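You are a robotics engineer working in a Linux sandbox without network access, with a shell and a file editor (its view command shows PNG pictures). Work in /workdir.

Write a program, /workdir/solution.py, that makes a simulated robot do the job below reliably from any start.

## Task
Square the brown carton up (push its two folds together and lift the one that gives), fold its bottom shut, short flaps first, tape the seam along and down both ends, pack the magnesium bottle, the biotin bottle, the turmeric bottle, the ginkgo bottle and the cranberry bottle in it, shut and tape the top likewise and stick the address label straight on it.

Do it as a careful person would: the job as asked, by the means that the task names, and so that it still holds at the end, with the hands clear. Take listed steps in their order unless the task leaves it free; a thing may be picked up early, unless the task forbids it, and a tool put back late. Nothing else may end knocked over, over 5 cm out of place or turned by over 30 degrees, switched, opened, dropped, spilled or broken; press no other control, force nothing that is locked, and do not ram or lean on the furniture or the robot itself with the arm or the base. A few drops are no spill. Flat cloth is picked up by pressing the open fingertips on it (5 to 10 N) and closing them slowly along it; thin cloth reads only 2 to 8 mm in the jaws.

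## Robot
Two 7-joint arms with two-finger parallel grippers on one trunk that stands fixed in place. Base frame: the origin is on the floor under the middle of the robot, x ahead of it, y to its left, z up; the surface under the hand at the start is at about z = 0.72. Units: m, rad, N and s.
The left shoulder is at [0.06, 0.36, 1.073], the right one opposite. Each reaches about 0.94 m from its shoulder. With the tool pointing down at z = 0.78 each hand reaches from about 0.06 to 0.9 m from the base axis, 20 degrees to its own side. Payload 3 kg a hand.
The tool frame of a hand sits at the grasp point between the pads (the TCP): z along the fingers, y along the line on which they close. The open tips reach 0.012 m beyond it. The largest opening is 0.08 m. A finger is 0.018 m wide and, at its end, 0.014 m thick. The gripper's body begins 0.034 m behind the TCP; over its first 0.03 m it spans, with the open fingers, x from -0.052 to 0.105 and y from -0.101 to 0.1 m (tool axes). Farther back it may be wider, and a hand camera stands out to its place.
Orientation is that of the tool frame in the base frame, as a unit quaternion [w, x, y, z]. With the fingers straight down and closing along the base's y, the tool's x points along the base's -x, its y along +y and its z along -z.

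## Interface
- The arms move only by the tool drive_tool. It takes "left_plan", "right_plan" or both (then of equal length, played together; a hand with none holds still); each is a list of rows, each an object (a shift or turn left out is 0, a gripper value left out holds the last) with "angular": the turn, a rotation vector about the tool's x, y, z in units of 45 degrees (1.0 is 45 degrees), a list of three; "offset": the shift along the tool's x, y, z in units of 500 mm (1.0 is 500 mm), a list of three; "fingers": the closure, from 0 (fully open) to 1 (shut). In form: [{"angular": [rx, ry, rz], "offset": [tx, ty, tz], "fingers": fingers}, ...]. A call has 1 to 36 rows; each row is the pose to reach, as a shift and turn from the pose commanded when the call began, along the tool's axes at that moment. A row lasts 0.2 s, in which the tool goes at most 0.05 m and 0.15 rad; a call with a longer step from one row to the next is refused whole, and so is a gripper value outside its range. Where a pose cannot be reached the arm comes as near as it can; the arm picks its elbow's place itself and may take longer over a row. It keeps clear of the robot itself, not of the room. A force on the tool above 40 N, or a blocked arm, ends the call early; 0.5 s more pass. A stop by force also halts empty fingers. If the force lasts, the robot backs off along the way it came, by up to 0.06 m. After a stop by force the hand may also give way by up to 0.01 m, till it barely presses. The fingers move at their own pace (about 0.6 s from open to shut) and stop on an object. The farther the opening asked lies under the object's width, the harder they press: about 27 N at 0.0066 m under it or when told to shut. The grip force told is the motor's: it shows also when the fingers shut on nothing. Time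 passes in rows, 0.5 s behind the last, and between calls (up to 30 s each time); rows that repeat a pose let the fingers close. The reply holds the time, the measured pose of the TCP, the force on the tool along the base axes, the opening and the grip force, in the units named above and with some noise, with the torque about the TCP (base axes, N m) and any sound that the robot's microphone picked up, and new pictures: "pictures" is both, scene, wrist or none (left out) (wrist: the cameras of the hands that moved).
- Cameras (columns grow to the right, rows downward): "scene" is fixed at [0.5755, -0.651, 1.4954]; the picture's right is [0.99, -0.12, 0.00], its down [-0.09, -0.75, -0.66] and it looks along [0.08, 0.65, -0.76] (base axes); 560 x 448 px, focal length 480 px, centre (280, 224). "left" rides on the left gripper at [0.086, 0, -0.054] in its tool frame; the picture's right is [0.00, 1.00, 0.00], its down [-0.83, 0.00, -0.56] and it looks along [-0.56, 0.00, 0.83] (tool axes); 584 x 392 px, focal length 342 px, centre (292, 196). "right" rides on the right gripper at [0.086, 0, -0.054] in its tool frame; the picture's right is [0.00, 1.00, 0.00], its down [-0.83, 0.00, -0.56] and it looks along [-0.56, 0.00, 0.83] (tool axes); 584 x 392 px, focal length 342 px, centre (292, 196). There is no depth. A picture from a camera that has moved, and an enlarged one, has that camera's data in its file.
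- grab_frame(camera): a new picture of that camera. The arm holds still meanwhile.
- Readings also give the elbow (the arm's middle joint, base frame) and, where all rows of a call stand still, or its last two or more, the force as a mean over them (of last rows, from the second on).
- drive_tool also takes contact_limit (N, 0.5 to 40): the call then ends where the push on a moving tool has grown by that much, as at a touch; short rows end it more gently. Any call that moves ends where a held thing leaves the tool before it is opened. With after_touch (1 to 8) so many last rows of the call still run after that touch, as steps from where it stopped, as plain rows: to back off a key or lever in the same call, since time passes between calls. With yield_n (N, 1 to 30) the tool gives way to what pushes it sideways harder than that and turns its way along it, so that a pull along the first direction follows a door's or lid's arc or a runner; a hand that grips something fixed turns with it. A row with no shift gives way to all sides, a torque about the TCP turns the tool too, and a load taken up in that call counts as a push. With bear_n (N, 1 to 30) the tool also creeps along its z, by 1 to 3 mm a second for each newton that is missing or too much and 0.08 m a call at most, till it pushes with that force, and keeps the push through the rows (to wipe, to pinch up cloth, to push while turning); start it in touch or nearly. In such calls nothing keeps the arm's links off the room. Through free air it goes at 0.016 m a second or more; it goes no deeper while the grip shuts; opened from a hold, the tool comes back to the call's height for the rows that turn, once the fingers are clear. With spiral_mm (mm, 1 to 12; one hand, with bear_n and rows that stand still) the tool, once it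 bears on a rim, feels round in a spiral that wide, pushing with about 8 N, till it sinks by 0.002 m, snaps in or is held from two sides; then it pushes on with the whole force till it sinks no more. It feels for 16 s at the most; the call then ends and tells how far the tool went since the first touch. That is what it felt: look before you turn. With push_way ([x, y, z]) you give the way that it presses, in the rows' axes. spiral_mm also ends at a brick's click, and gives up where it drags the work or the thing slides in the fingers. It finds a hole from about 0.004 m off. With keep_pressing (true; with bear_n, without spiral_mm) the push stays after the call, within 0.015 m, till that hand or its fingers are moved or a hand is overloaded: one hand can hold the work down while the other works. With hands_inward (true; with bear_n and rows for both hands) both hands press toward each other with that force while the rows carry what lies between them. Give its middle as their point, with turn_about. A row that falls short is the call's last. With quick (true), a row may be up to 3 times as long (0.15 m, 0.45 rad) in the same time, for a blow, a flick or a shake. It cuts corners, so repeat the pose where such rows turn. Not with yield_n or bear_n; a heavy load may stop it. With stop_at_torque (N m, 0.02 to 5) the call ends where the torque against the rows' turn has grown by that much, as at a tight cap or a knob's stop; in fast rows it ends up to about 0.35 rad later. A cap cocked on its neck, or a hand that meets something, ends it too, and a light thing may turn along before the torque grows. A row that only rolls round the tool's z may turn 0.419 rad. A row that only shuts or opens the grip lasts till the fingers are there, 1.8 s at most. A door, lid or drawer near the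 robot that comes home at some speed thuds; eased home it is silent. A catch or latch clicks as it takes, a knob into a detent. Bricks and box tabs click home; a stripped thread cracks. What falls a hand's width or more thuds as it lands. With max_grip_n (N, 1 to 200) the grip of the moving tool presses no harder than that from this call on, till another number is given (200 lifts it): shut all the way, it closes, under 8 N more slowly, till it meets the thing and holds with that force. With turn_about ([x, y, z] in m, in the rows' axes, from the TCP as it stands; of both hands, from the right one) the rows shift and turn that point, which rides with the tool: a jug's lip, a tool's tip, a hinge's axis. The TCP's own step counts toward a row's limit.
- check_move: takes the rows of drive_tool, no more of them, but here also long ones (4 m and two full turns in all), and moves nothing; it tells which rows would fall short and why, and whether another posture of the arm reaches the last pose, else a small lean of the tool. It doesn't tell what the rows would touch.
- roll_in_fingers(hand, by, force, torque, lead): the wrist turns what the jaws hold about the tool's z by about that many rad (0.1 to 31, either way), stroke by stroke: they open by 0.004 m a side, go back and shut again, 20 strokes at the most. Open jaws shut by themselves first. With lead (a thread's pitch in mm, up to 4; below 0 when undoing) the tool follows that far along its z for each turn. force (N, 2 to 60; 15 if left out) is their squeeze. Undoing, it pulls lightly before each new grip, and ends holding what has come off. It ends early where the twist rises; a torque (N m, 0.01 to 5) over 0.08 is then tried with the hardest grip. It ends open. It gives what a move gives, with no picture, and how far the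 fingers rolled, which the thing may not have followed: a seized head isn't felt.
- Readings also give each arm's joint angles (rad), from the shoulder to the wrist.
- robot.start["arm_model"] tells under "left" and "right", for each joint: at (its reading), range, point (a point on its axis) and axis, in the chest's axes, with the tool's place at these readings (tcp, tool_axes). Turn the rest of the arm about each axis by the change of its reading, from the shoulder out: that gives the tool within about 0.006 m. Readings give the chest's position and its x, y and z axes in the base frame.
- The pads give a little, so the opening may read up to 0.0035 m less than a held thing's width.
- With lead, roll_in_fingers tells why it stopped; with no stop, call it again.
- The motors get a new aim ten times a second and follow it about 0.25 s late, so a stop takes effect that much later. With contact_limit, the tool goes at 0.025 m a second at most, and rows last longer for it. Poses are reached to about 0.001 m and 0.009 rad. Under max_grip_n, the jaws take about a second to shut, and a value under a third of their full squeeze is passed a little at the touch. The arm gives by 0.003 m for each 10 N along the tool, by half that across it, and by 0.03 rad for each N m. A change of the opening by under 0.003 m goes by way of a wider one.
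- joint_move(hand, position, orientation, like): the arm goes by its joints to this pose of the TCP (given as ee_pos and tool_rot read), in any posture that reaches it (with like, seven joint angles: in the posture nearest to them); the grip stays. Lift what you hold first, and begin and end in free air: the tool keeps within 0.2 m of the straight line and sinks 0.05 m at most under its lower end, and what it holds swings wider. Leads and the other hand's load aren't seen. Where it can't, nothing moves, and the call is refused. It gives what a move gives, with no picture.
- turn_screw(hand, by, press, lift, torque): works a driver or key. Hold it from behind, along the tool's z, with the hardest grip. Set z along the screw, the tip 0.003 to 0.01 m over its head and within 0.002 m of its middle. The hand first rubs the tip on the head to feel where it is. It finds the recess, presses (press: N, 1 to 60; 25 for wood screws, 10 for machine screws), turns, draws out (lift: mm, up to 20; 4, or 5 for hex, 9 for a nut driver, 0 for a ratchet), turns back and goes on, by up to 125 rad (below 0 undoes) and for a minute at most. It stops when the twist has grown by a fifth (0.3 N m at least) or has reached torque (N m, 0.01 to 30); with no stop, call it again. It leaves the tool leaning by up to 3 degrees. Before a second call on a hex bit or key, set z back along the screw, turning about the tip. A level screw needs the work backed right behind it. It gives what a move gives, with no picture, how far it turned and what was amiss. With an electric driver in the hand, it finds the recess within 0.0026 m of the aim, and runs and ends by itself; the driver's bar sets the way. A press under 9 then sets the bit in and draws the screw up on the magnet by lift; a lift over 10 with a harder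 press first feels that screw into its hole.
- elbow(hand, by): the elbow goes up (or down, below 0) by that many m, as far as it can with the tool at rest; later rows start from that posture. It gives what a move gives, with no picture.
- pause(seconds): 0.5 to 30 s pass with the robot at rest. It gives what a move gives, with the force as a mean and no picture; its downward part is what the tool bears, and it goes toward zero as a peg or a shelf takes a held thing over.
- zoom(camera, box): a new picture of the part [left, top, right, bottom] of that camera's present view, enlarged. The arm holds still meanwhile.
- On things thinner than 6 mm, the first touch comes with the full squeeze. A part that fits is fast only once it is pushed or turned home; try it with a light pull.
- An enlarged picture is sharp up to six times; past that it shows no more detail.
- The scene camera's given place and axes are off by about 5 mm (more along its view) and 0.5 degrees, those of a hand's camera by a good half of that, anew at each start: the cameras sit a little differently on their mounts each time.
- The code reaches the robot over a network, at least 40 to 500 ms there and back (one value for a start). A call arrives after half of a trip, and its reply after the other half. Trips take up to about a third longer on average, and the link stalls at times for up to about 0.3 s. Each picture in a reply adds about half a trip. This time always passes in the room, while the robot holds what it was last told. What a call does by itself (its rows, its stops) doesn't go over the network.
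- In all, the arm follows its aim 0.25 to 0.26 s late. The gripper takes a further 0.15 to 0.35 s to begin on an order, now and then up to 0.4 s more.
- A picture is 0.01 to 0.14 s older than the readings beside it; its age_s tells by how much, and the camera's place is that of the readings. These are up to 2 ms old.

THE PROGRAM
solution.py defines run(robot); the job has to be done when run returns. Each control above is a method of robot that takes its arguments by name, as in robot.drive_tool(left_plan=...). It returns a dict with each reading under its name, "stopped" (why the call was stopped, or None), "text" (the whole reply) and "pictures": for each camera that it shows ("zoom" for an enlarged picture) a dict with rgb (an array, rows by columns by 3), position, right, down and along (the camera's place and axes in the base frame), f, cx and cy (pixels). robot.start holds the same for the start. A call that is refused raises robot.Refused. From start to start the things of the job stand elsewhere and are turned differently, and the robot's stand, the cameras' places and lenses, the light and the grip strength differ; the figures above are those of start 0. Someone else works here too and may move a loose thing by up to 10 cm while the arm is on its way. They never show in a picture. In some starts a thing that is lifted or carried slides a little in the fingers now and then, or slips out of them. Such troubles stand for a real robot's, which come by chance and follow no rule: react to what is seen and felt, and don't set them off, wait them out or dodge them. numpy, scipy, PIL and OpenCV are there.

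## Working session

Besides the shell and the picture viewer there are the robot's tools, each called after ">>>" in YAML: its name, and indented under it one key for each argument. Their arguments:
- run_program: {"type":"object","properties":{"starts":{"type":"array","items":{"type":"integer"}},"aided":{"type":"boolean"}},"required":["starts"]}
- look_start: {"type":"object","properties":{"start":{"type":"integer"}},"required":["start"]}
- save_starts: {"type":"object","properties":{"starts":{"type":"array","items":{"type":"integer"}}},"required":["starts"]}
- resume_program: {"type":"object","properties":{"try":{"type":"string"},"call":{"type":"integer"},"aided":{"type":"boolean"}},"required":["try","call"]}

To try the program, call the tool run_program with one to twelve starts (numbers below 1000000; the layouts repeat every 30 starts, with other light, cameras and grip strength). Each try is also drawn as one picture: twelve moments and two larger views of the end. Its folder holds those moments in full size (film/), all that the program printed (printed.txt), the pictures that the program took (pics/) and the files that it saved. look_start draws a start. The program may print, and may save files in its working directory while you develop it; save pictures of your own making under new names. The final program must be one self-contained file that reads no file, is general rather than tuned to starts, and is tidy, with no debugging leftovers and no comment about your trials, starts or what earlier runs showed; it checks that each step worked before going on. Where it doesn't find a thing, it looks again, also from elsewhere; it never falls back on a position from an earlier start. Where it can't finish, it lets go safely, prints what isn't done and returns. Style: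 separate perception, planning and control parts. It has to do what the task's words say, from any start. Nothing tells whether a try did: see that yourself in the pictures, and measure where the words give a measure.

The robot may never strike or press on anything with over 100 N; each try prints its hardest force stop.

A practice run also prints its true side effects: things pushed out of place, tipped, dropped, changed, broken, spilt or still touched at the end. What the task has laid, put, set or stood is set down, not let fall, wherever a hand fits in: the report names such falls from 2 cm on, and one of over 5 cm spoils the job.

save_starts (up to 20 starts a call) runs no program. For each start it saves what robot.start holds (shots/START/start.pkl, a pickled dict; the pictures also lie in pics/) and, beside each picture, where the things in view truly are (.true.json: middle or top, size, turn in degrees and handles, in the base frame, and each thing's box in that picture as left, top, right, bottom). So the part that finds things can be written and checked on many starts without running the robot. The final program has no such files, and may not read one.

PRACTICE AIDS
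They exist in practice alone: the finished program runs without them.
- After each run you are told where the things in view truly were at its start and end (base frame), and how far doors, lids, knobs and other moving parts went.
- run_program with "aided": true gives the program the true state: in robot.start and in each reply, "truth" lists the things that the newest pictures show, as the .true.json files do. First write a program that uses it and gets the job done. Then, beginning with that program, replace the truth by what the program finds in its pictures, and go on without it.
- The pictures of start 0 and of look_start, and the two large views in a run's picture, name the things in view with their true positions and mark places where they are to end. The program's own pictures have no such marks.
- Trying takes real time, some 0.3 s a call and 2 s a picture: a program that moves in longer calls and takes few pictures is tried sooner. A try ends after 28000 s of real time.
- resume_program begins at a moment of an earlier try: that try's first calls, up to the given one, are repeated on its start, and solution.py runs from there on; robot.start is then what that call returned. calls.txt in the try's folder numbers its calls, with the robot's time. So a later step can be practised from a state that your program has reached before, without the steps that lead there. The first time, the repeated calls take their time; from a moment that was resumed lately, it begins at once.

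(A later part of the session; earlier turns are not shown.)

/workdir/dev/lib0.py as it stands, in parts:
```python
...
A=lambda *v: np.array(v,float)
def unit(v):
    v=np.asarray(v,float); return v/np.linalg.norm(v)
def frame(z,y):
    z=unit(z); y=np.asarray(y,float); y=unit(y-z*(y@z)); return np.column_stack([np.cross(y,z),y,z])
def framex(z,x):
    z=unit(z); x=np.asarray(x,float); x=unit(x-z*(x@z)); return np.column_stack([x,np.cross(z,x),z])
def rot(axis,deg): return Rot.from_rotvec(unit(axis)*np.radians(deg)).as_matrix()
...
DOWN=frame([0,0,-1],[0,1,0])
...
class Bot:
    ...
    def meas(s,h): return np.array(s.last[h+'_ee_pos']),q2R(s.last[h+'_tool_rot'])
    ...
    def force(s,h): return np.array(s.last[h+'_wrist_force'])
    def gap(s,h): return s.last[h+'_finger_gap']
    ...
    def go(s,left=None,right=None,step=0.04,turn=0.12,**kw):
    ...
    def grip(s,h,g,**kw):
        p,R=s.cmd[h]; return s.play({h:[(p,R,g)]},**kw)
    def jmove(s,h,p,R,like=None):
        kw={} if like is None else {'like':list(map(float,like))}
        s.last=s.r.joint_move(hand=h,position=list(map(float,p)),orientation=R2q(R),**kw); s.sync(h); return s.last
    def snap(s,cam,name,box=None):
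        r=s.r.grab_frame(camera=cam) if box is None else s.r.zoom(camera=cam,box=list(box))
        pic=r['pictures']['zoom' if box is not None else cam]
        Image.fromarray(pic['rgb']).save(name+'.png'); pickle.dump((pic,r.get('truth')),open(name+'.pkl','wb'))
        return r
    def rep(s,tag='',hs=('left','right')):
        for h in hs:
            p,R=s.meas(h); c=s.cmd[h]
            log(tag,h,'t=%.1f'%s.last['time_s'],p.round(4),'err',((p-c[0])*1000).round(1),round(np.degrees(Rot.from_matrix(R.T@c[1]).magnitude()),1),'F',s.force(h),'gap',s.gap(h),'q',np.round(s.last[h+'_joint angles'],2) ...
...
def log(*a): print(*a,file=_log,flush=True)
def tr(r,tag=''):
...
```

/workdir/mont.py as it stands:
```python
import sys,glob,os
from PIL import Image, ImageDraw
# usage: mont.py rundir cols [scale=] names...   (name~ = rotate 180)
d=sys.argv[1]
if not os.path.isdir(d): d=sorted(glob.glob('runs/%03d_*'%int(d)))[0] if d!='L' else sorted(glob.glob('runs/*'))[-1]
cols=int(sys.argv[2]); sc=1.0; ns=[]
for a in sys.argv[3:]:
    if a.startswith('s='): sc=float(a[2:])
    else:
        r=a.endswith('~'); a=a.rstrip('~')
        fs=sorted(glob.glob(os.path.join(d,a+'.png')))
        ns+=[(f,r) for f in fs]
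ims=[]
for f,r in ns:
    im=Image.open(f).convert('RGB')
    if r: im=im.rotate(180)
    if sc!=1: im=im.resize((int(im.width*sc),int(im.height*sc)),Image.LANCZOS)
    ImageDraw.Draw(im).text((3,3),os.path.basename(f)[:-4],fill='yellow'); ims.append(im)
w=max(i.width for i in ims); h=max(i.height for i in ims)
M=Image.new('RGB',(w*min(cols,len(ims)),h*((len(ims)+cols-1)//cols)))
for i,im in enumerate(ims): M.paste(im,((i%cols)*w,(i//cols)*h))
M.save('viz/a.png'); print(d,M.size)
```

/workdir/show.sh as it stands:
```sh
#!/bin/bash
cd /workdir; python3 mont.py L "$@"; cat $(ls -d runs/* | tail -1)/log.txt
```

>>> run_program:
  starts: [18]
  aided: true

```text
start 18: the program ran to its end; ended at 9 s after 5 calls; force stops 0; side effects: none; picture: runs/008_start18/film.png
truly, at the start (base frame, m): brown carton middle [0.735, -0.06, 0.722], turned -90.0 degrees; magnesium bottle middle [0.625, 0.125, 0.764], turned -80.0 degrees; brown carton inside top [0.685, -0.06, 0.798], turned -90.0 degrees; biotin bottle middle [0.655, 0.21, 0.758], turned -105.0 degrees; turmeric bottle middle [0.715, 0.125, 0.763], turned -65.0 degrees; ginkgo bottle middle [0.755, 0.21, 0.761], turned -90.0 degrees; cranberry bottle middle [0.805, 0.125, 0.762], turned -98.0 degrees; address label middle [0.93, 0.165, 0.795], turned -90.0 degrees; brown carton back bottom flap middle [0.641, -0.21, 0.731], turned to 0.0 degrees (shut 90.0, open 0.0); brown carton front bottom flap middle [0.641, -0.06, 0.722], turned to 0.0 degrees (shut 90.0, open 0.0); brown carton left bottom flap middle [0.645, -0.03, 0.728], turned to 0.0 degrees (shut 90.0, open 0.0); brown carton back wall middle [0.735, -0.21, 0.731], turned to 178.0 degrees (shut 90.0, open 0.0); brown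 carton right wall middle [0.735, -0.24, 0.724], turned to 2.0 degrees (shut 90.0, open 0.0); brown carton left wall middle [0.735, -0.03, 0.728], turned to 2.0 degrees (shut 90.0, open 0.0); display hook middle [0.721, 0.363, 0.755], turned -90.0 degrees; stand post middle [0.815, 0.375, 0.809], turned -90.0 degrees
truly, at the end (base frame, m): brown carton middle [0.639, -0.101, 0.722], turned -91.0 degrees; magnesium bottle middle [0.625, 0.125, 0.764], turned -80.0 degrees; brown carton inside top [0.59, -0.1, 0.798], turned -91.0 degrees; biotin bottle middle [0.655, 0.21, 0.758], turned -105.0 degrees; turmeric bottle middle [0.715, 0.125, 0.763], turned -65.0 degrees; ginkgo bottle middle [0.755, 0.21, 0.761], turned -90.0 degrees; cranberry bottle middle [0.805, 0.125, 0.762], turned -98.0 degrees; address label middle [0.93, 0.165, 0.795], turned -90.0 degrees; brown carton back wall middle [0.636, -0.25, 0.731], turned to 178.0 degrees (shut 90.0, open 0.0); brown carton back bottom flap middle [0.542, -0.248, 0.731], turned to 0.0 degrees (shut 90.0, open 0.0); brown carton right wall middle [0.636, -0.281, 0.724], turned to 2.0 degrees (shut 90.0, open 0.0); brown carton left wall middle [0.64, -0.07, 0.728], turned to 2.0 degrees (shut 90.0, open 0.0); brown carton back top flap middle [0.73, -0.252, 0.731], turned to 0.0 degrees (shut 90.0, open 0.0); brown carton front bottom flap middle [0.545, -0.099, 0.722], turned to 0.1 degrees (shut 90.0, open 0.0); brown carton left bottom flap middle [0.55, -0.069, 0.728], turned to 0.0 degrees (shut 90.0, open 0.0); brown carton front top flap middle [0.733, -0.102, 0.722], turned to 0.0 degrees (shut 90.0, open 0.0)
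truly, parts that move: brown carton back bottom flap turns from 90 (shut) to 0 (open) degrees: 0 at the start, 0 to 0 on the way, 0 at the end; brown carton front bottom flap turns from 90 (shut) to 0 (open) degrees: 0 at the start, 0 to 0.1 on the way, 0.1 at the end; brown carton left bottom flap turns from 90 (shut) to 0 (open) degrees: 0 at the start, 0 to 0 on the way, 0 at the end; brown carton back wall turns from 90 (shut) to 0 (open) degrees: 178 at the start, 178 to 178 on the way, 178 at the end; brown carton right wall turns from 90 (shut) to 0 (open) degrees: 2 at the start, 2 to 2 on the way, 2 at the end; brown carton left wall turns from 90 (shut) to 0 (open) degrees: 2 at the start, 2 to 2 on the way, 2 at the end; brown carton back top flap turns from 90 (shut) to 0 (open) degrees: 0 at the start, 0 to 0 on the way, 0 at the end; brown carton front top flap turns from 90 (shut) to 0 (open) degrees: 0 at the start, 0 to 0 on the way, 0 at the end
```

```bash
cd /workdir; ./show.sh 4 's*' s=0.8
```

```text
runs/008_start18 (467, 313)
TEXT ["stopped in row 7 (right hand): the force on the tool changed by as much as was asked; the commanded pose now lies on the row's lin"]
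press right t=4.5 [ 0.735  -0.1345  0.7447] err [0. 0. 0.] 0.0 F [-0.5 -0.5  0.1] gap 0.0799 q [ 0.29  0.97  0.04  1.45 -0.06  0.73  0.35]
SHORT right [1.5 0.9 0. ]
drag right t=6.9 [ 0.6265 -0.1786  0.7447] err [0. 0. 0.] 0.0 F [2.6 1.4 5.9] gap 0.0799 q [ 0.27  0.7   0.04  2.   -0.06  0.44  0.35]
 bbf=0 btf=0 bw=178 fbf=0 ftf=0 lbf=0 lw=2 rw=2 ([0.639, -0.101, 0.722], -91.0, 0)
```

```bash
cd /workdir; cat > dev/e1.py <<'E'
def run(robot):
    b=Bot(robot)
    RR=rot(X,15)@rot(Z,-90)@DOWN
    RL=rot(X,-10)@rot(Z,90)@DOWN
    x=0.637
    b.go(left=(A(x,0.022,0.90),RL,0.0),right=(A(x,-0.375,0.90),RR,0.0))
    b.go(left=(A(x,0.022,0.75),RL,0.0),right=(A(x,-0.375,0.75),RR,0.0))
    b.rep('low')
    b.go(right=(A(x,-0.375,0.72),RR,0.0),contact_limit=3,step=0.005); b.rep('touchR',['right'])
    b.go(left=(A(x,0.022,0.72),RL,0.0),contact_limit=3,step=0.005); b.rep('touchL',['left'])
    pl=b.cmd['left'][0]+A(0,0,0.002); pr=b.cmd['right'][0]+A(0,0,0.002)
    b.go(left=(pl,),right=(pr,))
    b.go(right=(pr+A(0,0.03,0),),contact_limit=5,step=0.005); b.rep('push')
    tr(b.snap('scene','s2'))
    p0=b.cmd['right'][0]+A(0,0.002,0)
    def at(a): 
        a=np.radians(a); a0=np.radians(2); return p0+0.15*A(0,np.cos(a0)-np.cos(a),np.sin(a)-np.sin(a0))
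    last=2
    for a in (6,12,20,30,40):
        b.go(right=[(at(x),) for x in np.linspace(last,a,5)[1:]]); last=a
        b.last=robot.pause(seconds=1)
        b.rep('a%d'%a)
        tr(b.snap('scene','s3_%02d'%a))
    b.go(right=(b.cmd['right'][0]+A(0,-0.06,0),),step=0.01)
    tr(b.snap('scene','s4'))
E
cat dev/lib0.py dev/e1.py > solution.py
```

```text
(no output)
```

>>> resume_program:
  try: "runs/008_start18"
  call: 5
  aided: true

```text
start 18: the program ran to its end; ended at 43 s after 24 calls; force stops 0; side effects: none; picture: runs/009_start18/film.png
truly, at the start (base frame, m): brown carton middle [0.735, -0.06, 0.722], turned -90.0 degrees; magnesium bottle middle [0.625, 0.125, 0.764], turned -80.0 degrees; brown carton inside top [0.685, -0.06, 0.798], turned -90.0 degrees; biotin bottle middle [0.655, 0.21, 0.758], turned -105.0 degrees; turmeric bottle middle [0.715, 0.125, 0.763], turned -65.0 degrees; ginkgo bottle middle [0.755, 0.21, 0.761], turned -90.0 degrees; cranberry bottle middle [0.805, 0.125, 0.762], turned -98.0 degrees; address label middle [0.93, 0.165, 0.795], turned -90.0 degrees; brown carton back bottom flap middle [0.641, -0.21, 0.731], turned to 0.0 degrees (shut 90.0, open 0.0); brown carton front bottom flap middle [0.641, -0.06, 0.722], turned to 0.0 degrees (shut 90.0, open 0.0); brown carton left bottom flap middle [0.645, -0.03, 0.728], turned to 0.0 degrees (shut 90.0, open 0.0); brown carton back wall middle [0.735, -0.21, 0.731], turned to 178.0 degrees (shut 90.0, open 0.0); brown carton right wall middle [0.735, -0.24, 0.724], turned to 2.0 degrees (shut 90.0, open 0.0); brown carton left wall middle [0.735, -0.03, 0.728], turned to 2.0 degrees (shut 90.0, open 0.0); display hook middle [0.721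, 0.363, 0.755], turned -90.0 degrees; stand post middle [0.815, 0.375, 0.809], turned -90.0 degrees
truly, at the end (base frame, m): brown carton middle [0.639, -0.093, 0.722], turned -91.0 degrees; magnesium bottle middle [0.625, 0.125, 0.764], turned -80.0 degrees; brown carton inside top [0.589, -0.093, 0.798], turned -91.0 degrees; biotin bottle middle [0.655, 0.21, 0.758], turned -105.0 degrees; turmeric bottle middle [0.715, 0.125, 0.763], turned -65.0 degrees; ginkgo bottle middle [0.755, 0.21, 0.761], turned -90.0 degrees; cranberry bottle middle [0.805, 0.125, 0.762], turned -98.0 degrees; address label middle [0.93, 0.165, 0.795], turned -90.0 degrees; brown carton left wall middle [0.639, -0.062, 0.741], turned to 11.5 degrees (shut 90.0, open 0.0); brown carton left bottom flap middle [0.549, -0.06, 0.741], turned to 0.0 degrees (shut 90.0, open 0.0); brown carton left top flap middle [0.729, -0.063, 0.741], turned to 0.0 degrees (shut 90.0, open 0.0); brown carton front bottom flap middle [0.545, -0.092, 0.722], turned to 0.1 degrees (shut 90.0, open 0.0); brown carton front top flap middle [0.733, -0.095, 0.722], turned to 0.0 degrees (shut 90.0, open 0.0); brown carton back wall middle [0.636, -0.24, 0.755], turned to 168.5 degrees (shut 90.0, open 0.0); brown carton back top flap middle [0.73, -0.242, 0.755], turned to 0.0 degrees (shut 90.0, open 0.0); brown carton back bottom flap middle [0.542, -0.239, 0.755], turned to 0.0 degrees (shut 90.0, open 0.0)
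truly, parts that move: brown carton back bottom flap turns from 90 (shut) to 0 (open) degrees: 0 at the start, 0 to 0 on the way, 0 at the end; brown carton front bottom flap turns from 90 (shut) to 0 (open) degrees: 0 at the start, 0 to 0.1 on the way, 0.1 at the end; brown carton left bottom flap turns from 90 (shut) to 0 (open) degrees: 0 at the start, 0 to 0 on the way, 0 at the end; brown carton back wall turns from 90 (shut) to 0 (open) degrees: 178 at the start, 140.3 to 178 on the way, 168.5 at the end; brown carton right wall turns from 90 (shut) to 0 (open) degrees: 2 at the start, 2 to 2 on the way, 2 at the end; brown carton left wall turns from 90 (shut) to 0 (open) degrees: 2 at the start, 2 to 39.7 on the way, 11.5 at the end; brown carton back top flap turns from 90 (shut) to 0 (open) degrees: 0 at the start, 0 to 0 on the way, 0 at the end; brown carton front top flap turns from 90 (shut) to 0 (open) degrees: 0 at the start, 0 to 0 on the way, 0 at the end
```

```bash
cd /workdir; ./show.sh 4 's*' s=0.7
```

```text
runs/009_start18 (1568, 626)
low left t=14.1 [0.638  0.0227 0.7501] err [1.  0.7 0.1] 0.1 F [-0.6  0.6 -0.3] gap 0.0 q [0.48 0.82 0.03 1.74 0.27 0.51 1.85]
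low right t=14.1 [ 0.6367 -0.3724  0.7491] err [-0.3  2.6 -0.9] 0.0 F [ 0.  -0.2  0. ] gap 0.0 q [ 0.01  0.67 -0.06  2.02  0.6   0.54  1.01]
TEXT ["stopped in row 5 (right hand): the force on the tool changed by as much as was asked; the commanded pose now lies on the row's lin"]
touchR right t=15.9 [ 0.6372 -0.3711  0.7342] err [0. 0. 0.] 0.0 F [-0.2 -0.3 -0.6] gap 0.0 q [ 0.    0.7  -0.04  2.    0.61  0.52  1.  ]
TEXT ["stopped in row 5 (left hand): the force on the tool changed by as much as was asked; the commanded pose now lies on the row's line"]
touchL left t=17.8 [0.6389 0.0226 0.7336] err [0. 0. 0.] 0.0 F [-1.  -0.1  0.1] gap 0.0 q [0.48 0.86 0.03 1.72 0.27 0.49 1.84]
TEXT ["stopped in row 5 (right hand): the force on the tool changed by as much as was asked; the commanded pose now lies on the row's lin"]
push left t=20.5 [0.6392 0.0239 0.7355] err [ 0.3  1.3 -0.1] 0.2 F [ 0.2  0.3 -1.1] gap 0.0 q [0.48 0.86 0.03 1.72 0.27 0.49 1.84]
push right t=20.5 [ 0.6376 -0.3584  0.7368] err [0. 0. 0.] 0.0 F [-0.1 -0.5 -0.2] gap 0.0 q [ 0.02  0.7  -0.04  2.01  0.61  0.52  1.02]
 bbf=0 btf=0 bw=178 fbf=0 ftf=0 lbf=0 ltf=0 lw=2 ([0.639, -0.092, 0.722], -91.0, 0)
a6 left t=24.3 [0.6391 0.0248 0.7352] err [ 0.2  2.2 -0.4] 0.2 F [-1.2  2.9 -0.2] gap 0.0 q [0.48 0.86 0.03 1.72 0.27 0.49 1.84]
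a6 right t=24.3 [ 0.6371 -0.3572  0.7462] err [-0.5 -1.5 -1. ] 0.1 F [ 1.  -1.9 -0.2] gap 0.0 q [ 0.03  0.67 -0.05  2.02  0.61  0.53  1.03]
 bbf=0 btf=0 bw=178 fbf=0 ftf=0 lbf=0 ltf=0 lw=2 ([0.639, -0.091, 0.724], -91.0, 1)
a12 left t=28.2 [0.6394 0.0254 0.7352] err [ 0.5  2.8 -0.4] 0.1 F [ 0.5  4.5 -0.5] gap 0.0 q [0.48 0.86 0.03 1.72 0.27 0.49 1.84]
a12 right t=28.2 [ 0.6372 -0.3554  0.7623] err [-0.4 -2.2 -0.5] 0.1 F [ 0.8 -3.7 -0.2] gap 0.0 q [ 0.04  0.63 -0.06  2.04  0.59  0.55  1.05]
 bbf=0 btf=0 bw=178 fbf=0 ftf=0 lbf=0 ltf=0 lw=2 ([0.639, -0.09, 0.729], -91.0, 4)
a20 left t=32.0 [0.6397 0.027  0.7352] err [ 0.8  4.4 -0.4] 0.2 F [0.  7.6 0.2] gap 0.0 q [0.48 0.86 0.03 1.73 0.27 0.49 1.84]
a20 right t=32.0 [ 0.6381 -0.3515  0.7826] err [ 0.5 -4.1 -0.3] 0.3 F [ 0.  -7.   1.2] gap 0.0 q [ 0.06  0.59 -0.07  2.06  0.57  0.57  1.08]
 bbf=0 btf=0 bw=178 fbf=0 ftf=0 lbf=0 ltf=0 lw=2 ([0.64, -0.088, 0.735], -91.0, 7)
a30 left t=35.9 [0.6405 0.0297 0.735 ] err [ 1.6  7.1 -0.6] 0.3 F [ 0.1 12.5  0.5] gap 0.0 q [0.48 0.86 0.03 1.73 0.27 0.49 1.84]
a30 right t=35.9 [ 0.6386 -0.3445  0.8075] err [ 1.  -8.1  0.9] 0.6 F [ -0.9 -13.2   1.4] gap 0.0 q [ 0.08  0.53 -0.09  2.07  0.55  0.6   1.12]
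 bbf=0 btf=0 bw=178 fbf=0 ftf=0 lbf=0 ltf=0 lw=2 ([0.64, -0.084, 0.742], -91.0, 11)
a40 left t=39.9 [0.6391 0.0255 0.7348] err [ 0.2  2.9 -0.8] 0.2 F [-0.6  4.1 -1. ] gap 0.0 q [0.48 0.86 0.03 1.72 0.27 0.49 1.84]
a40 right t=39.9 [ 0.6371 -0.3243  0.8281] err [-0.5 -2.9  0.1] 0.2 F [ 0.9 -3.7  1. ] gap 0.0 q [ 0.12  0.48 -0.09  2.09  0.53  0.63  1.17]
 bbf=0 btf=0 bw=140 fbf=0 ftf=0 lbf=0 ltf=0 lw=40 ([0.639, -0.091, 0.722], -91.0, 0)
 bbf=0 btf=0 bw=168 fbf=0 ftf=0 lbf=0 ltf=0 lw=12 ([0.639, -0.093, 0.722], -91.0, 0)
```

View /workdir/viz/a.png

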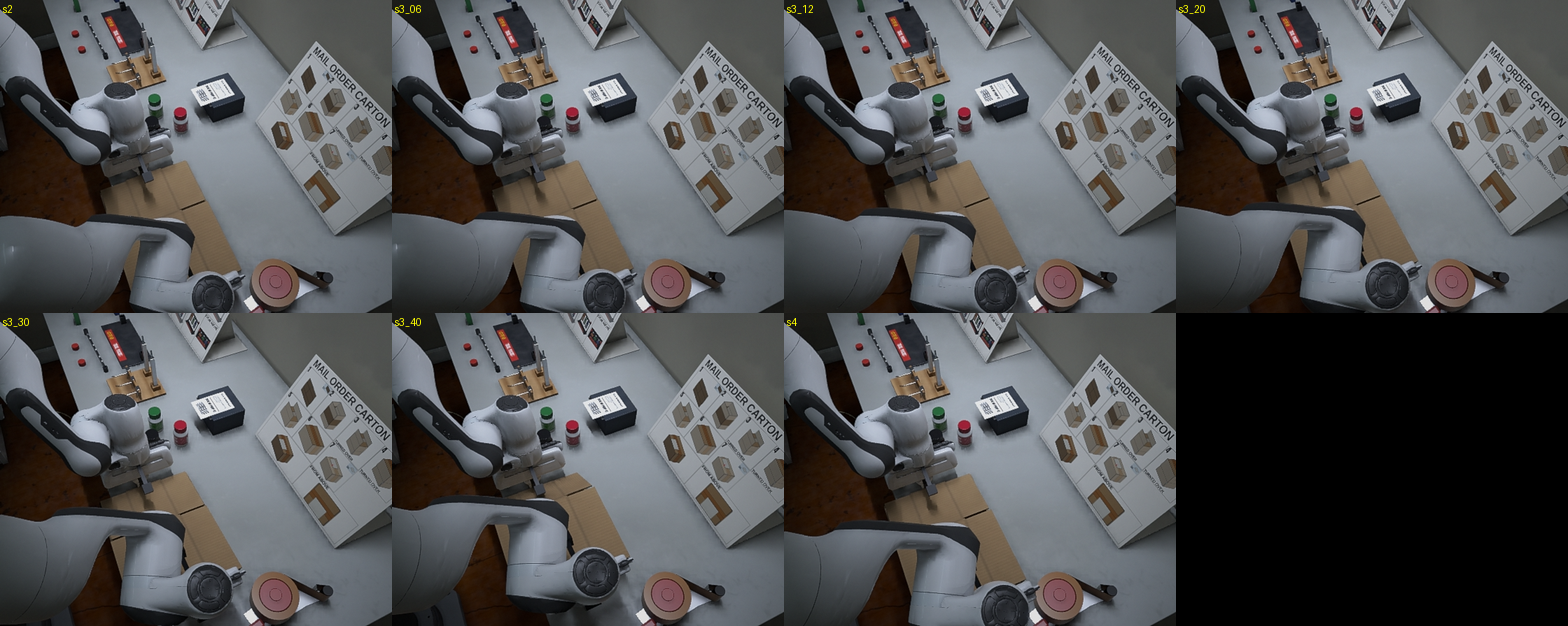

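```bash
cd /workdir; cat > dev/geo.py <<'E'
import numpy as np, pickle, cv2
from PIL import Image
def load(f): return pickle.load(open(f,'rb'))[0]
def back(pic,u,v,z):
    d=pic['along']+pic['right']*(u-pic['cx'])/pic['f']+pic['down']*(v-pic['cy'])/pic['f']
    return pic['position']+d*(z-pic['position'][2])/d[2]
def proj(pic,P):
    d=np.asarray(P)-pic['position']; w=d@pic['along']
    return np.stack([pic['cx']+pic['f']*(d@pic['right'])/w,pic['cy']+pic['f']*(d@pic['down'])/w],-1)
def rect(pic,o,ex,ey,w,h,res):
    U,V=np.meshgrid(np.arange(int(w/res))*res,np.arange(int(h/res))*res)
    P=np.asarray(o)+U[...,None]*np.asarray(ex)+V[...,None]*np.asarray(ey)
    uv=proj(pic,P).astype(np.float32)-0.5
    return cv2.remap(pic['rgb'],uv[...,0],uv[...,1],cv2.INTER_CUBIC)
def grid(im,o0,o1,res,step=0.01,gain=1.5):
    im=np.clip(im*gain,0,255).astype(np.uint8).copy()
    for k in range(int(np.ceil(o0/step)),int((o0+im.shape[1]*res)/step)+1):
        u=int(round((k*step-o0)/res)); ov=im.copy(); cv2.line(ov,(u,0),(u,im.shape[0]),(0,255,255),1); im=cv2.addWeighted(ov,0.5 if k%5==0 else 0.15,im,0.5 if k%5==0 else 0.85,0)
        if k%5==0: cv2.putText(im,'%d'%round(k*step*1000),(u+2,12),0,0.4,(255,255,0))
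    for k in range(int(np.ceil(o1/step)),int((o1+im.shape[0]*res)/step)+1):
        u=int(round((k*step-o1)/res)); ov=im.copy(); cv2.line(ov,(0,u),(im.shape[1],u),(0,255,255),1); im=cv2.addWeighted(ov,0.5 if k%5==0 else 0.15,im,0.5 if k%5==0 else 0.85,0)
        if k%5==0: cv2.putText(im,'%d'%round(k*step*1000),(2,u-2),0,0.4,(255,255,0))
    return im
E
python3 - <<'E'
import sys; sys.path.insert(0,'/workdir/dev')
from geo import *
a=np.radians(10); ex=np.array([np.cos(a),np.sin(a),0]); ey=np.array([np.sin(a),-np.cos(a),0])
c=np.array([0.779,-0.428,0])
out=[]
for f,z in (('runs/005_start18/gun0.pkl',0.774),('runs/004_start15/gun1.pkl',0.762),('runs/005_start18/gun1.pkl',0.774)):
    pic=load('/workdir/'+f); res=0.0003
    o=c-0.17*ex-0.075*ey+[0,0,z]
    out.append(grid(rect(pic,o,ex,ey,0.34,0.15,res),-0.17,-0.075,res))
Image.fromarray(np.vstack(out)).save('/workdir/viz/a.png')
E
```

```text
(no output)
```

View /workdir/viz/a.png

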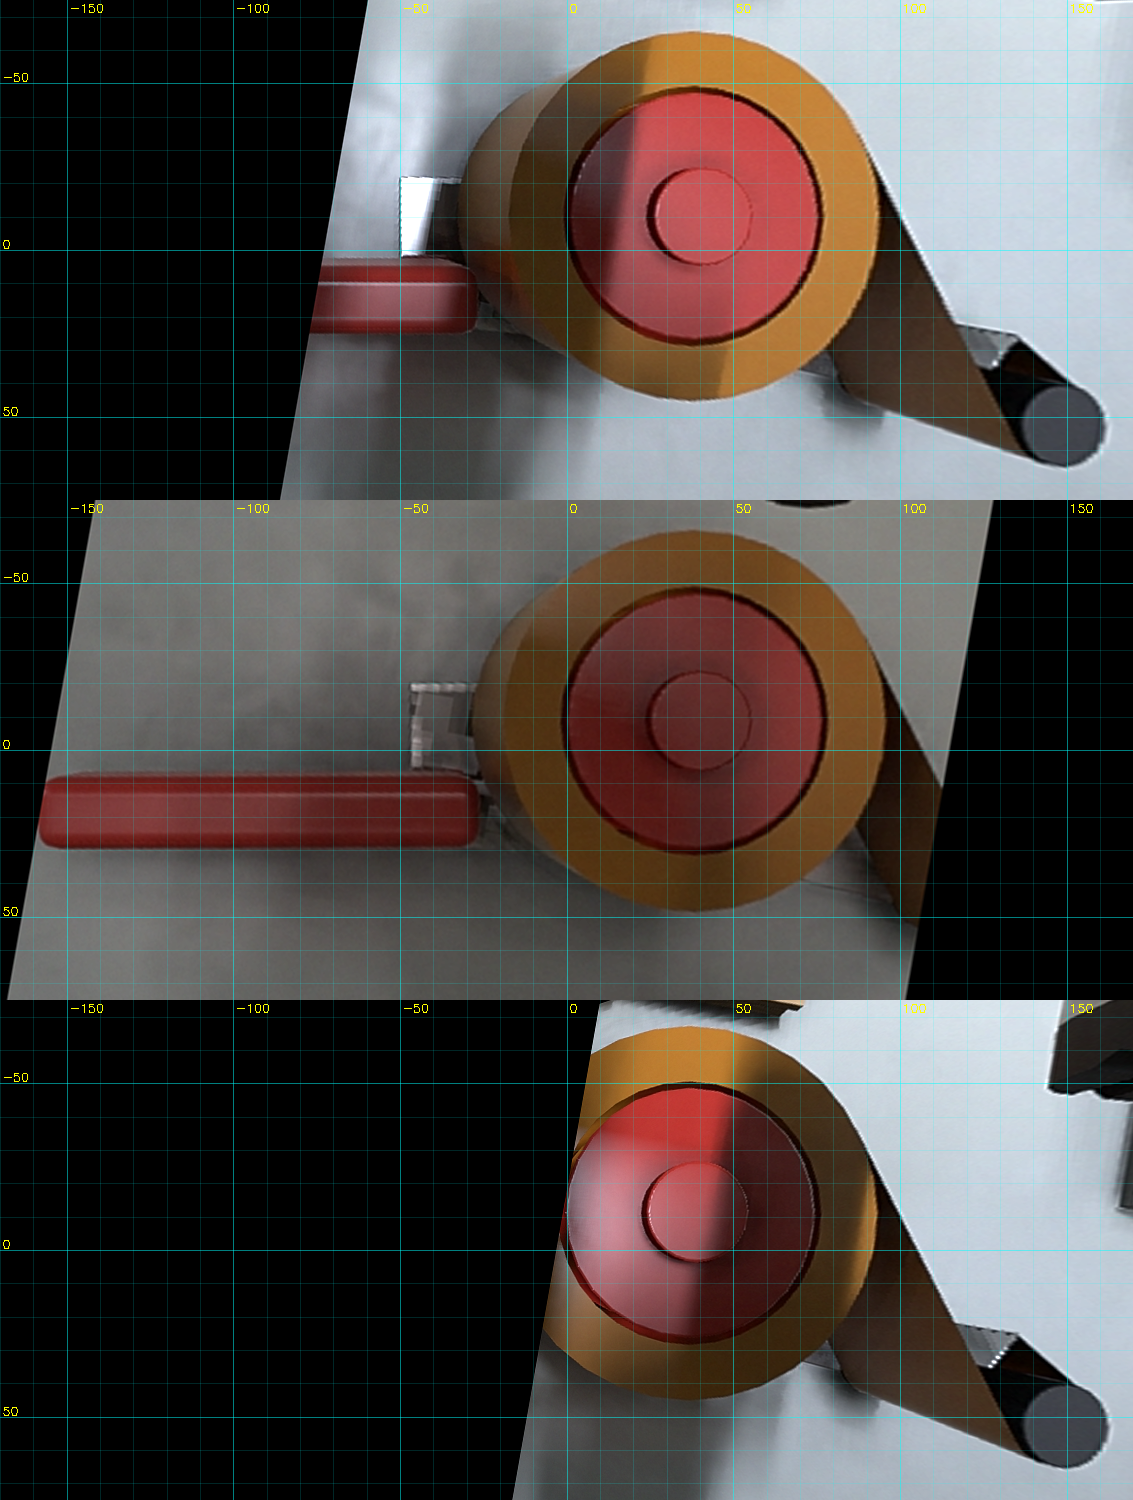

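```bash
cd /workdir; cat >> dev/lib0.py <<'E'
def camframe(look,up):
    C=frame(look,np.cross(-np.asarray(up,float),look))
    Ct=frame([-0.5626,0,0.8268],[0,1,0])
    return C@Ct.T
def campose(at,target,up=(0,0,-1)):
    R=camframe(unit(np.asarray(target)-at),up); return at-R@A(0.086,0,-0.054),R
def ft(b,h,tag='',sec=1):
    b.last=b.r.pause(seconds=sec); log(tag,h,'F',b.force(h),'T',b.last[h+'_ft_torque'],'gap',b.gap(h),b.last[h+'_grasp_force'])
E
cat > dev/e1.py <<'E'
def run(robot):
    b=Bot(robot)
    Rg=rot(Z,10); c=A(0.779,-0.428,0.749)
    g=c+Rg@A(-0.045,-0.017,0.003)
    R=Rg@DOWN
    b.go(right=[(g+A(0,0,0.1),R,0.05),(g+A(0,0,0.02),R,0.05)])
    b.go(right=(g,),step=0.01)
    b.grip('right',0.0); ft(b,'right','grip')
    b.go(right=(g+A(0,0,0.1),),step=0.02); ft(b,'right','lift')
    T=tr(b.snap('right','g0')); log(T.get('red tape gun'))
    b.go(right=(A(0.6,-0.25,1.0),rot(Z,45)@DOWN)); ft(b,'right','moved')
    p,Rr=b.meas('right'); tip=p+rot(Z,45)@A(0.19,-0.035,0)
    b.jmove('left',*campose(tip+A(-0.05,0.2,0.12),tip))
    T=tr(b.snap('left','g1')); log(T.get('red tape gun'))
    b.snap('left','g1z',[192,130,392,264])
    b.go(left=campose(tip+A(-0.05,0.12,0.2),tip))
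    b.snap('left','g2z',[192,130,392,264])
    b.go(right=(None,rot(Z,100)@DOWN)); ft(b,'right','moved')
    b.snap('left','g3')
    b.snap('scene','g4')
    b.rep()
E
cat dev/lib0.py dev/e1.py > solution.py
```

```text
(no output)
```

>>> run_program:
  starts: [18]
  aided: true

```text
start 18: the program ran to its end; ended at 29 s after 18 calls; force stops 0; side effects: order gun is still touched; picture: runs/010_start18/film.png
truly, at the start (base frame, m): brown carton middle [0.735, -0.06, 0.722], turned -90.0 degrees; magnesium bottle middle [0.625, 0.125, 0.764], turned -80.0 degrees; brown carton inside top [0.685, -0.06, 0.798], turned -90.0 degrees; biotin bottle middle [0.655, 0.21, 0.758], turned -105.0 degrees; turmeric bottle middle [0.715, 0.125, 0.763], turned -65.0 degrees; ginkgo bottle middle [0.755, 0.21, 0.761], turned -90.0 degrees; cranberry bottle middle [0.805, 0.125, 0.762], turned -98.0 degrees; address label middle [0.93, 0.165, 0.795], turned -90.0 degrees; brown carton back bottom flap middle [0.641, -0.21, 0.731], turned to 0.0 degrees (shut 90.0, open 0.0); brown carton front bottom flap middle [0.641, -0.06, 0.722], turned to 0.0 degrees (shut 90.0, open 0.0); brown carton left bottom flap middle [0.645, -0.03, 0.728], turned to 0.0 degrees (shut 90.0, open 0.0); brown carton back wall middle [0.735, -0.21, 0.731], turned to 178.0 degrees (shut 90.0, open 0.0); brown carton right wall middle [0.735, -0.24, 0.724], turned to 2.0 degrees (shut 90.0, open 0.0); brown carton left wall middle [0.735, -0.03, 0.728], turned to 2.0 degrees (shut 90.0, open 0.0); display hook middle [0.721, 0.363, 0.755], turned -90.0 degrees; stand post middle [0.815, 0.375, 0.809], turned -90.0 degrees
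truly, at the end (base frame, m): brown carton inside top [0.685, -0.06, 0.798], turned -90.0 degrees; turmeric bottle middle [0.715, 0.125, 0.763], turned -65.0 degrees; ginkgo bottle middle [0.755, 0.21, 0.761], turned -90.0 degrees; cranberry bottle middle [0.805, 0.125, 0.762], turned -98.0 degrees; address label middle [0.93, 0.165, 0.795], turned -90.0 degrees; red tape gun middle [0.576, -0.208, 0.996], turned 100.0 degrees; brown carton back bottom flap middle [0.641, -0.21, 0.731], turned to 0.0 degrees (shut 90.0, open 0.0); brown carton back wall middle [0.735, -0.21, 0.731], turned to 178.0 degrees (shut 90.0, open 0.0); brown carton right wall middle [0.735, -0.24, 0.724], turned to 2.0 degrees (shut 90.0, open 0.0); brown carton front bottom flap middle [0.641, -0.06, 0.722], turned to 0.0 degrees (shut 90.0, open 0.0); brown carton left bottom flap middle [0.645, -0.03, 0.728], turned to 0.0 degrees (shut 90.0, open 0.0); brown carton back top flap middle [0.829, -0.21, 0.731], turned to 0.0 degrees (shut 90.0, open 0.0); brown carton left wall middle [0.735, -0.03, 0.728], turned to 2.0 degrees (shut 90.0, open 0.0); brown carton front top flap middle [0.829, -0.06, 0.722], turned to 0.0 degrees (shut 90.0, open 0.0); brown carton left top flap middle [0.825, -0.03, 0.728], turned to 0.0 degrees (shut 90.0, open 0.0)
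truly, parts that move: brown carton back bottom flap turns from 90 (shut) to 0 (open) degrees: 0 at the start, 0 to 0 on the way, 0 at the end; brown carton front bottom flap turns from 90 (shut) to 0 (open) degrees: 0 at the start, 0 to 0 on the way, 0 at the end; brown carton left bottom flap turns from 90 (shut) to 0 (open) degrees: 0 at the start, 0 to 0 on the way, 0 at the end; brown carton back wall turns from 90 (shut) to 0 (open) degrees: 178 at the start, 178 to 178 on the way, 178 at the end; brown carton right wall turns from 90 (shut) to 0 (open) degrees: 2 at the start, 2 to 2 on the way, 2 at the end; brown carton left wall turns from 90 (shut) to 0 (open) degrees: 2 at the start, 2 to 2 on the way, 2 at the end; brown carton back top flap turns from 90 (shut) to 0 (open) degrees: 0 at the start, 0 to 0 on the way, 0 at the end; brown carton right top flap turns from 90 (shut) to 0 (open) degrees: -0 at the start, -0 to -0 on the way, -0 at the end
```

```bash
cd /workdir; ./show.sh 3 'g*'
```

```text
runs/010_start18 (1752, 896)
grip right F [ 0.6 -0.2 -0.2] T [-0.01, 0.24, -0.04] gap 0.0218 44.7
lift right F [-0.8  0.7 -4.4] T [-0.12, 0.26, 0.03] gap 0.0218 45.0
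 bbf=0 btf=0 bw=178 rtf=-0 rw=2 ([0.735, -0.06, 0.722], -90.0, 0)
{'name': 'red tape gun', 'centre': [0.781, -0.428, 0.848], 'size': [0.307, 0.125, 0.058], 'yaw': 10.0, 'tilt': 0, 'foot_top_z': [0.819, 0.878], 'handles': [[0.692, -0.462, 0.848]]}
moved right F [ 0.3  0.5 -4.7] T [-0.26, 0.13, 0.01] gap 0.0218 45.4
 bbf=0 btf=0 bw=178 fbf=0 lbf=0 lw=2 rtf=-0 rw=2 None
{'name': 'red tape gun', 'centre': [0.62, -0.206, 0.996], 'size': [0.307, 0.125, 0.058], 'yaw': 45.0, 'tilt': 0, 'foot_top_z': [0.967, 1.026], 'handles': [[0.567, -0.284, 0.997]]}
SHORT left [ -4.7  32.5 -19.3]
TEXT ['left hand out of reach, approached as far as the arm can: row 3 (row 3: the arm is stretched; short by 0.01 m and 0.07 rad)']
moved right F [ 1.6  0.3 -4. ] T [-0.29, -0.14, 0.0] gap 0.0218 45.2
 left t=28.1 [ 0.7375 -0.0665  1.1242] err [ 0.   0.  -0.2] 0.2 F [-1.1 -0.1 -0.1] gap 0.0798 q [ 0.44  0.99  0.3   0.47 -0.1   1.52 -0.68]
 right t=28.1 [ 0.6007 -0.25    0.9995] err [ 0.7  0.  -0.5] 0.3 F [ 1.6  0.3 -4. ] gap 0.0218 q [ 0.02  0.09  0.18  2.15 -0.02  0.9  -1.53]
```

View /workdir/viz/a.png

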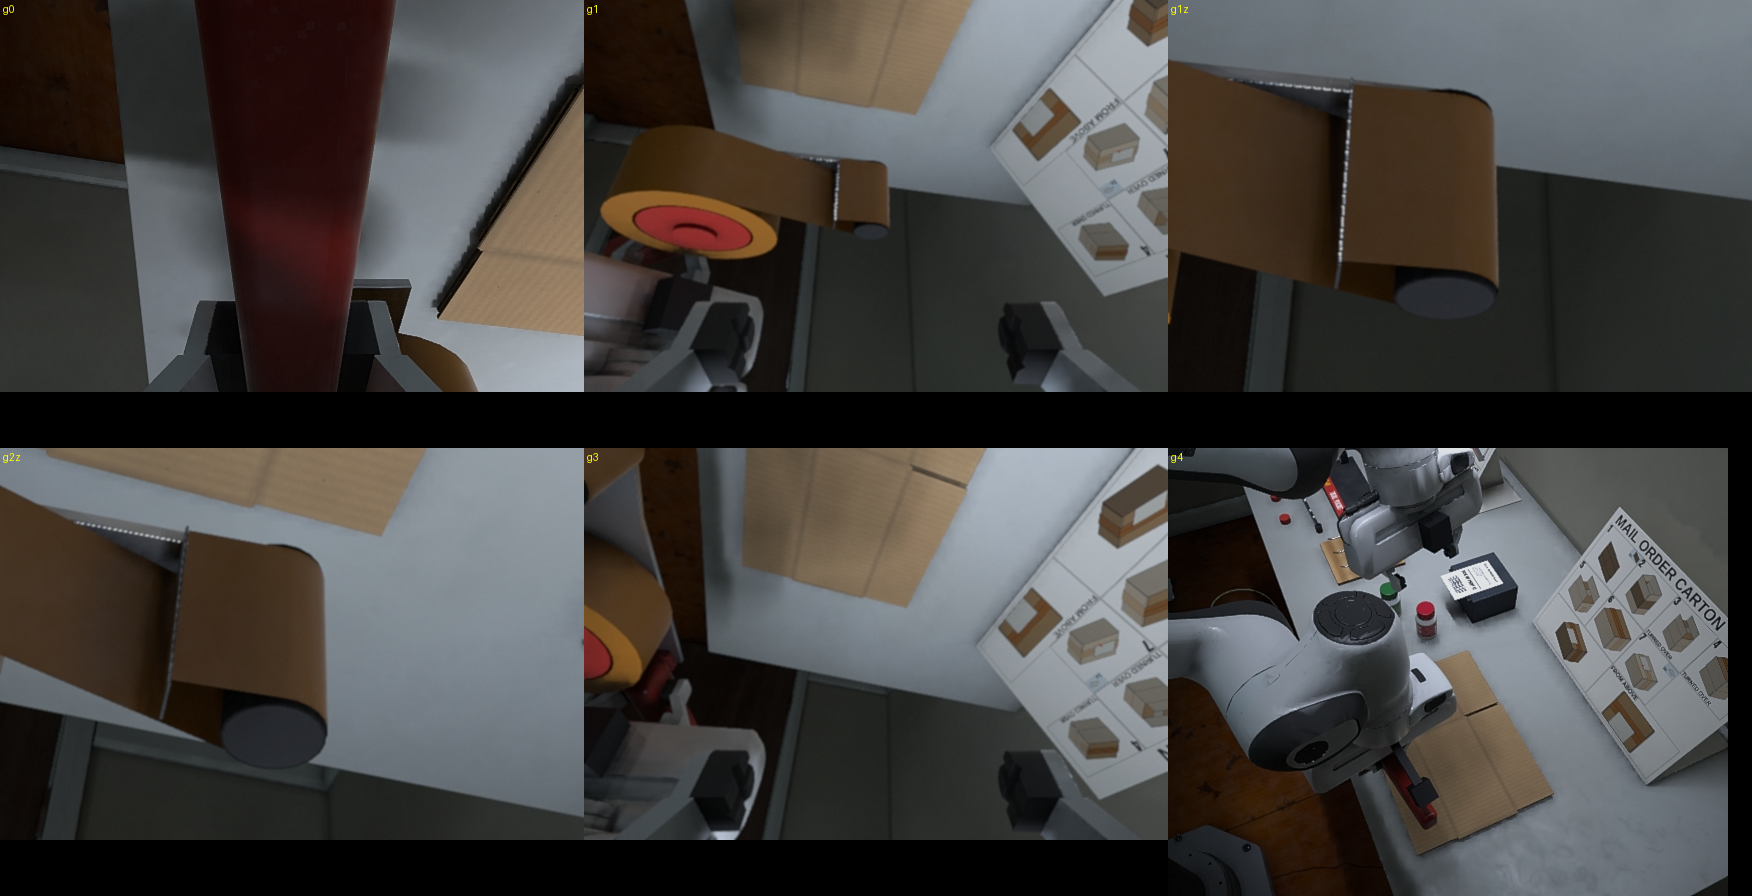

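```bash
cd /workdir; cat > dev/e1.py <<'E'
def run(robot):
    b=Bot(robot)
    # roller centre in tool frame
    rt=A(-0.194,-0.034,0.003)
    def gunR(phi): return rot(Y,-phi)@framex(Y,Z)
    def pose(c,phi): R=gunR(phi); return c-R@rt,R
    y=-0.2
    b.go(left=(A(0.735,0.0,0.77),rot(Z,90)@rot(Z,180)@DOWN,0.08))
    b.go(left=(A(0.735,0.0,0.72),),contact_limit=4,step=0.005)
    b.go(left=(b.cmd['left'][0]-A(0,0,0.002),))
    b.jmove('right',*pose(A(0.82,y,0.80),20)); b.rep('j',['right']); ft(b,'right','free')
    b.go(right=pose(A(0.82,y,0.76),20))
    b.go(right=pose(A(0.82,y,0.72),20),contact_limit=4,step=0.005); ft(b,'right','touch')
    p,R=b.cmd['right']; c=p+R@rt; log('roller',c)
    b.go(right=pose(c-A(0,0,0.002),20)); ft(b,'right','press')
    T=tr(b.snap('scene','t0')); log(T.get('red tape gun'))
    for d in (0.01,0.03,0.08):
        b.go(right=pose(c-A(d,0,0.002),20),step=0.01); ft(b,'right','roll%.2f'%d)
    T=tr(b.snap('scene','t1')); log(T.keys())
    b.go(right=pose(c-A(0.12,0,-0.02),20),step=0.01); ft(b,'right','lift')
    b.snap('scene','t2')
    for phi in (0,-15,-30,-45):
        b.go(right=pose(c-A(0.125,0,-0.025),phi),step=0.01); ft(b,'right','phi%d'%phi)
    b.go(right=pose(c-A(0.15,0,-0.03),-45),step=0.01); ft(b,'right','pull')
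    b.go(right=pose(c-A(0.2,0,-0.08),-45),step=0.01); ft(b,'right','pull')
    T=tr(b.snap('scene','t3')); log(T.keys())
E
cat dev/lib0.py dev/e1.py > solution.py; cat runs/010_start18/calls.txt | head -8
```

```text
1 3.2 s drive_tool
2 4.4 s drive_tool
3 6.5 s drive_tool
4 8.3 s pause
5 10.2 s drive_tool
6 12.0 s pause
7 12.3 s grab_frame
8 15.7 s drive_tool
```

>>> resume_program:
  try: "runs/010_start18"
  call: 7
  aided: true

```text
start 18: the program ran to its end; ended at 69 s after 34 calls; force stops 0; side effects: order carton left is still touched; order gun is still touched; picture: runs/011_start18/film.png
truly, at the start (base frame, m): brown carton middle [0.735, -0.06, 0.722], turned -90.0 degrees; magnesium bottle middle [0.625, 0.125, 0.764], turned -80.0 degrees; brown carton inside top [0.685, -0.06, 0.798], turned -90.0 degrees; biotin bottle middle [0.655, 0.21, 0.758], turned -105.0 degrees; turmeric bottle middle [0.715, 0.125, 0.763], turned -65.0 degrees; ginkgo bottle middle [0.755, 0.21, 0.761], turned -90.0 degrees; cranberry bottle middle [0.805, 0.125, 0.762], turned -98.0 degrees; address label middle [0.93, 0.165, 0.795], turned -90.0 degrees; brown carton back bottom flap middle [0.641, -0.21, 0.731], turned to 0.0 degrees (shut 90.0, open 0.0); brown carton front bottom flap middle [0.641, -0.06, 0.722], turned to 0.0 degrees (shut 90.0, open 0.0); brown carton left bottom flap middle [0.645, -0.03, 0.728], turned to 0.0 degrees (shut 90.0, open 0.0); brown carton back wall middle [0.735, -0.21, 0.731], turned to 178.0 degrees (shut 90.0, open 0.0); brown carton right wall middle [0.735, -0.24, 0.724], turned to 2.0 degrees (shut 90.0, open 0.0); brown carton left wall middle [0.735, -0.03, 0.728], turned to 2.0 degrees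 (shut 90.0, open 0.0); display hook middle [0.721, 0.363, 0.755], turned -90.0 degrees; stand post middle [0.815, 0.375, 0.809], turned -90.0 degrees
truly, at the end (base frame, m): brown carton middle [0.737, -0.061, 0.722], turned -91.0 degrees; magnesium bottle middle [0.625, 0.125, 0.764], turned -80.0 degrees; brown carton inside top [0.688, -0.061, 0.798], turned -91.0 degrees; biotin bottle middle [0.655, 0.21, 0.758], turned -105.0 degrees; turmeric bottle middle [0.715, 0.125, 0.763], turned -65.0 degrees; ginkgo bottle middle [0.755, 0.21, 0.761], turned -90.0 degrees; cranberry bottle middle [0.805, 0.125, 0.762], turned -98.0 degrees; address label middle [0.93, 0.165, 0.795], turned -90.0 degrees; brown carton left wall middle [0.738, -0.031, 0.728], turned to 2.0 degrees (shut 90.0, open 0.0); red tape gun middle [0.762, -0.217, 0.882], turned -152.0 degrees; brown carton left bottom flap middle [0.648, -0.03, 0.728], turned to 0.0 degrees (shut 90.0, open 0.0); brown carton left top flap middle [0.828, -0.032, 0.728], turned to 0.0 degrees (shut 90.0, open 0.0); brown carton front bottom flap middle [0.644, -0.06, 0.722], turned to 0.0 degrees (shut 90.0, open 0.0); brown carton front top flap middle [0.831, -0.062, 0.722], turned to 0.0 degrees (shut 90.0, open 0.0); brown carton back wall middle [0.736, -0.211, 0.731], turned to 178.0 degrees (shut 90.0, open 0.0); brown carton back top flap middle [0.83, -0.212, 0.731], turned to 0.4 degrees (shut 90.0, open 0.0)
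truly, parts that move: brown carton back bottom flap turns from 90 (shut) to 0 (open) degrees: 0 at the start, 0 to 0 on the way, 0 at the end; brown carton front bottom flap turns from 90 (shut) to 0 (open) degrees: 0 at the start, 0 to 0 on the way, 0 at the end; brown carton left bottom flap turns from 90 (shut) to 0 (open) degrees: 0 at the start, 0 to 0 on the way, 0 at the end; brown carton back wall turns from 90 (shut) to 0 (open) degrees: 178 at the start, 178 to 178 on the way, 178 at the end; brown carton right wall turns from 90 (shut) to 0 (open) degrees: 2 at the start, 2 to 2 on the way, 2 at the end; brown carton left wall turns from 90 (shut) to 0 (open) degrees: 2 at the start, 2 to 2 on the way, 2 at the end; brown carton back top flap turns from 90 (shut) to 0 (open) degrees: 0 at the start, 0 to 0.5 on the way, 0.4 at the end; brown carton right top flap turns from 90 (shut) to 0 (open) degrees: -0 at the start, -0 to -0 on the way, 0 at the end
```

```bash
cd /workdir; ./show.sh 2 't*'
```

```text
runs/011_start18 (1120, 896)
TEXT ["stopped in row 8 (left hand): the force on the tool changed by as much as was asked; the commanded pose now lies on the row's line"]
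j right t=22.2 [ 0.7855 -0.2031  0.9937] err [0. 0. 0.] 0.0 F [-0.9 -0.1 -4.1] gap 0.0218 q [-0.5   1.01  0.66  1.33  1.06  1.34  0.65]
free right F [ 0.4  0.2 -4.2] T [0.06, 0.16, -0.02] gap 0.0218 45.1
TEXT ["stopped in row 7 (right hand): the force on the tool changed by as much as was asked; the commanded pose now lies on the row's lin"]
touch right F [ 0.7  0.8 -4.2] T [0.07, 0.17, 0.0] gap 0.0218 44.4
roller [ 0.81943308 -0.20276668  0.73269735]
press right F [0.3 0.6 3. ] T [-0.21, 0.06, 0.0] gap 0.0218 45.0
 btf=0 bw=178 fbf=0 ftf=0 lbf=0 ltf=0 lw=2 ([0.736, -0.06, 0.723], -90.0, 1)
{'name': 'red tape gun', 'centre': [0.817, -0.218, 0.889], 'size': [0.307, 0.125, 0.058], 'yaw': -47.0, 'tilt': 71, 'foot_top_z': [0.723, 1.055], 'handles': [[0.771, -0.185, 0.965]]}
roll0.01 right F [ 0.1 -0.3  2.4] T [-0.27, -0.09, 0.02] gap 0.0218 45.3
roll0.03 right F [0.8 0.4 1.6] T [-0.27, -0.08, 0.02] gap 0.0218 44.6
roll0.08 right F [ 1.4 -1.1  3.3] T [-0.31, -0.14, 0.02] gap 0.0218 45.9
 bbf=0 bw=178 fbf=0 ftf=0 lbf=0 ltf=0 lw=2 ([0.736, -0.06, 0.723], -90.0, 1)
dict_keys(['brown carton', 'magnesium bottle', 'brown carton inside', 'biotin bottle', 'turmeric bottle', 'ginkgo bottle', 'cranberry bottle', 'address label', 'brown carton left wall', 'red tape gun', 'brown carton left bottom flap', 'brown carton left top flap', 'brown carton front bottom flap', 'brown carton front top flap', 'brown carton back wall', 'brown carton back bottom flap'])
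lift right F [-0.1  1.1 -4.7] T [0.09, 0.21, 0.0] gap 0.0218 45.4
phi0 right F [ 0.7 -1.3 -3.4] T [0.06, 0.08, 0.04] gap 0.0218 44.4
phi-15 right F [-0.6 -0.5 -4.5] T [0.08, 0.02, 0.01] gap 0.0218 45.1
phi-30 right F [-0.5  0.7 -3.4] T [0.09, -0.09, -0.01] gap 0.0218 44.8
SHORT right [-14.1  -0.   12.1]
TEXT ['right hand out of reach, approached as far as the arm can: row 5 (row 5: the arm is stretched; short by 0.009 m and 0.035 rad)']
phi-45 right F [ 0.3  0.3 -5. ] T [0.08, -0.11, 0.0] gap 0.0218 44.5
pull right F [ 0.2  0.2 -4.4] T [0.05, -0.11, -0.01] gap 0.0218 45.0
pull right F [-0.2  0.4 -3.5] T [0.06, -0.14, 0.01] gap 0.0218 45.2
 btf=0 bw=178 fbf=0 ftf=0 lbf=0 ltf=0 lw=2 ([0.737, -0.061, 0.722], -91.0, 0)
dict_keys(['brown carton', 'magnesium bottle', 'brown carton inside', 'biotin bottle', 'turmeric bottle', 'ginkgo bottle', 'cranberry bottle', 'address label', 'brown carton left wall', 'red tape gun', 'brown carton left bottom flap', 'brown carton left top flap', 'brown carton front bottom flap', 'brown carton front top flap', 'brown carton back wall', 'brown carton back top flap'])
```

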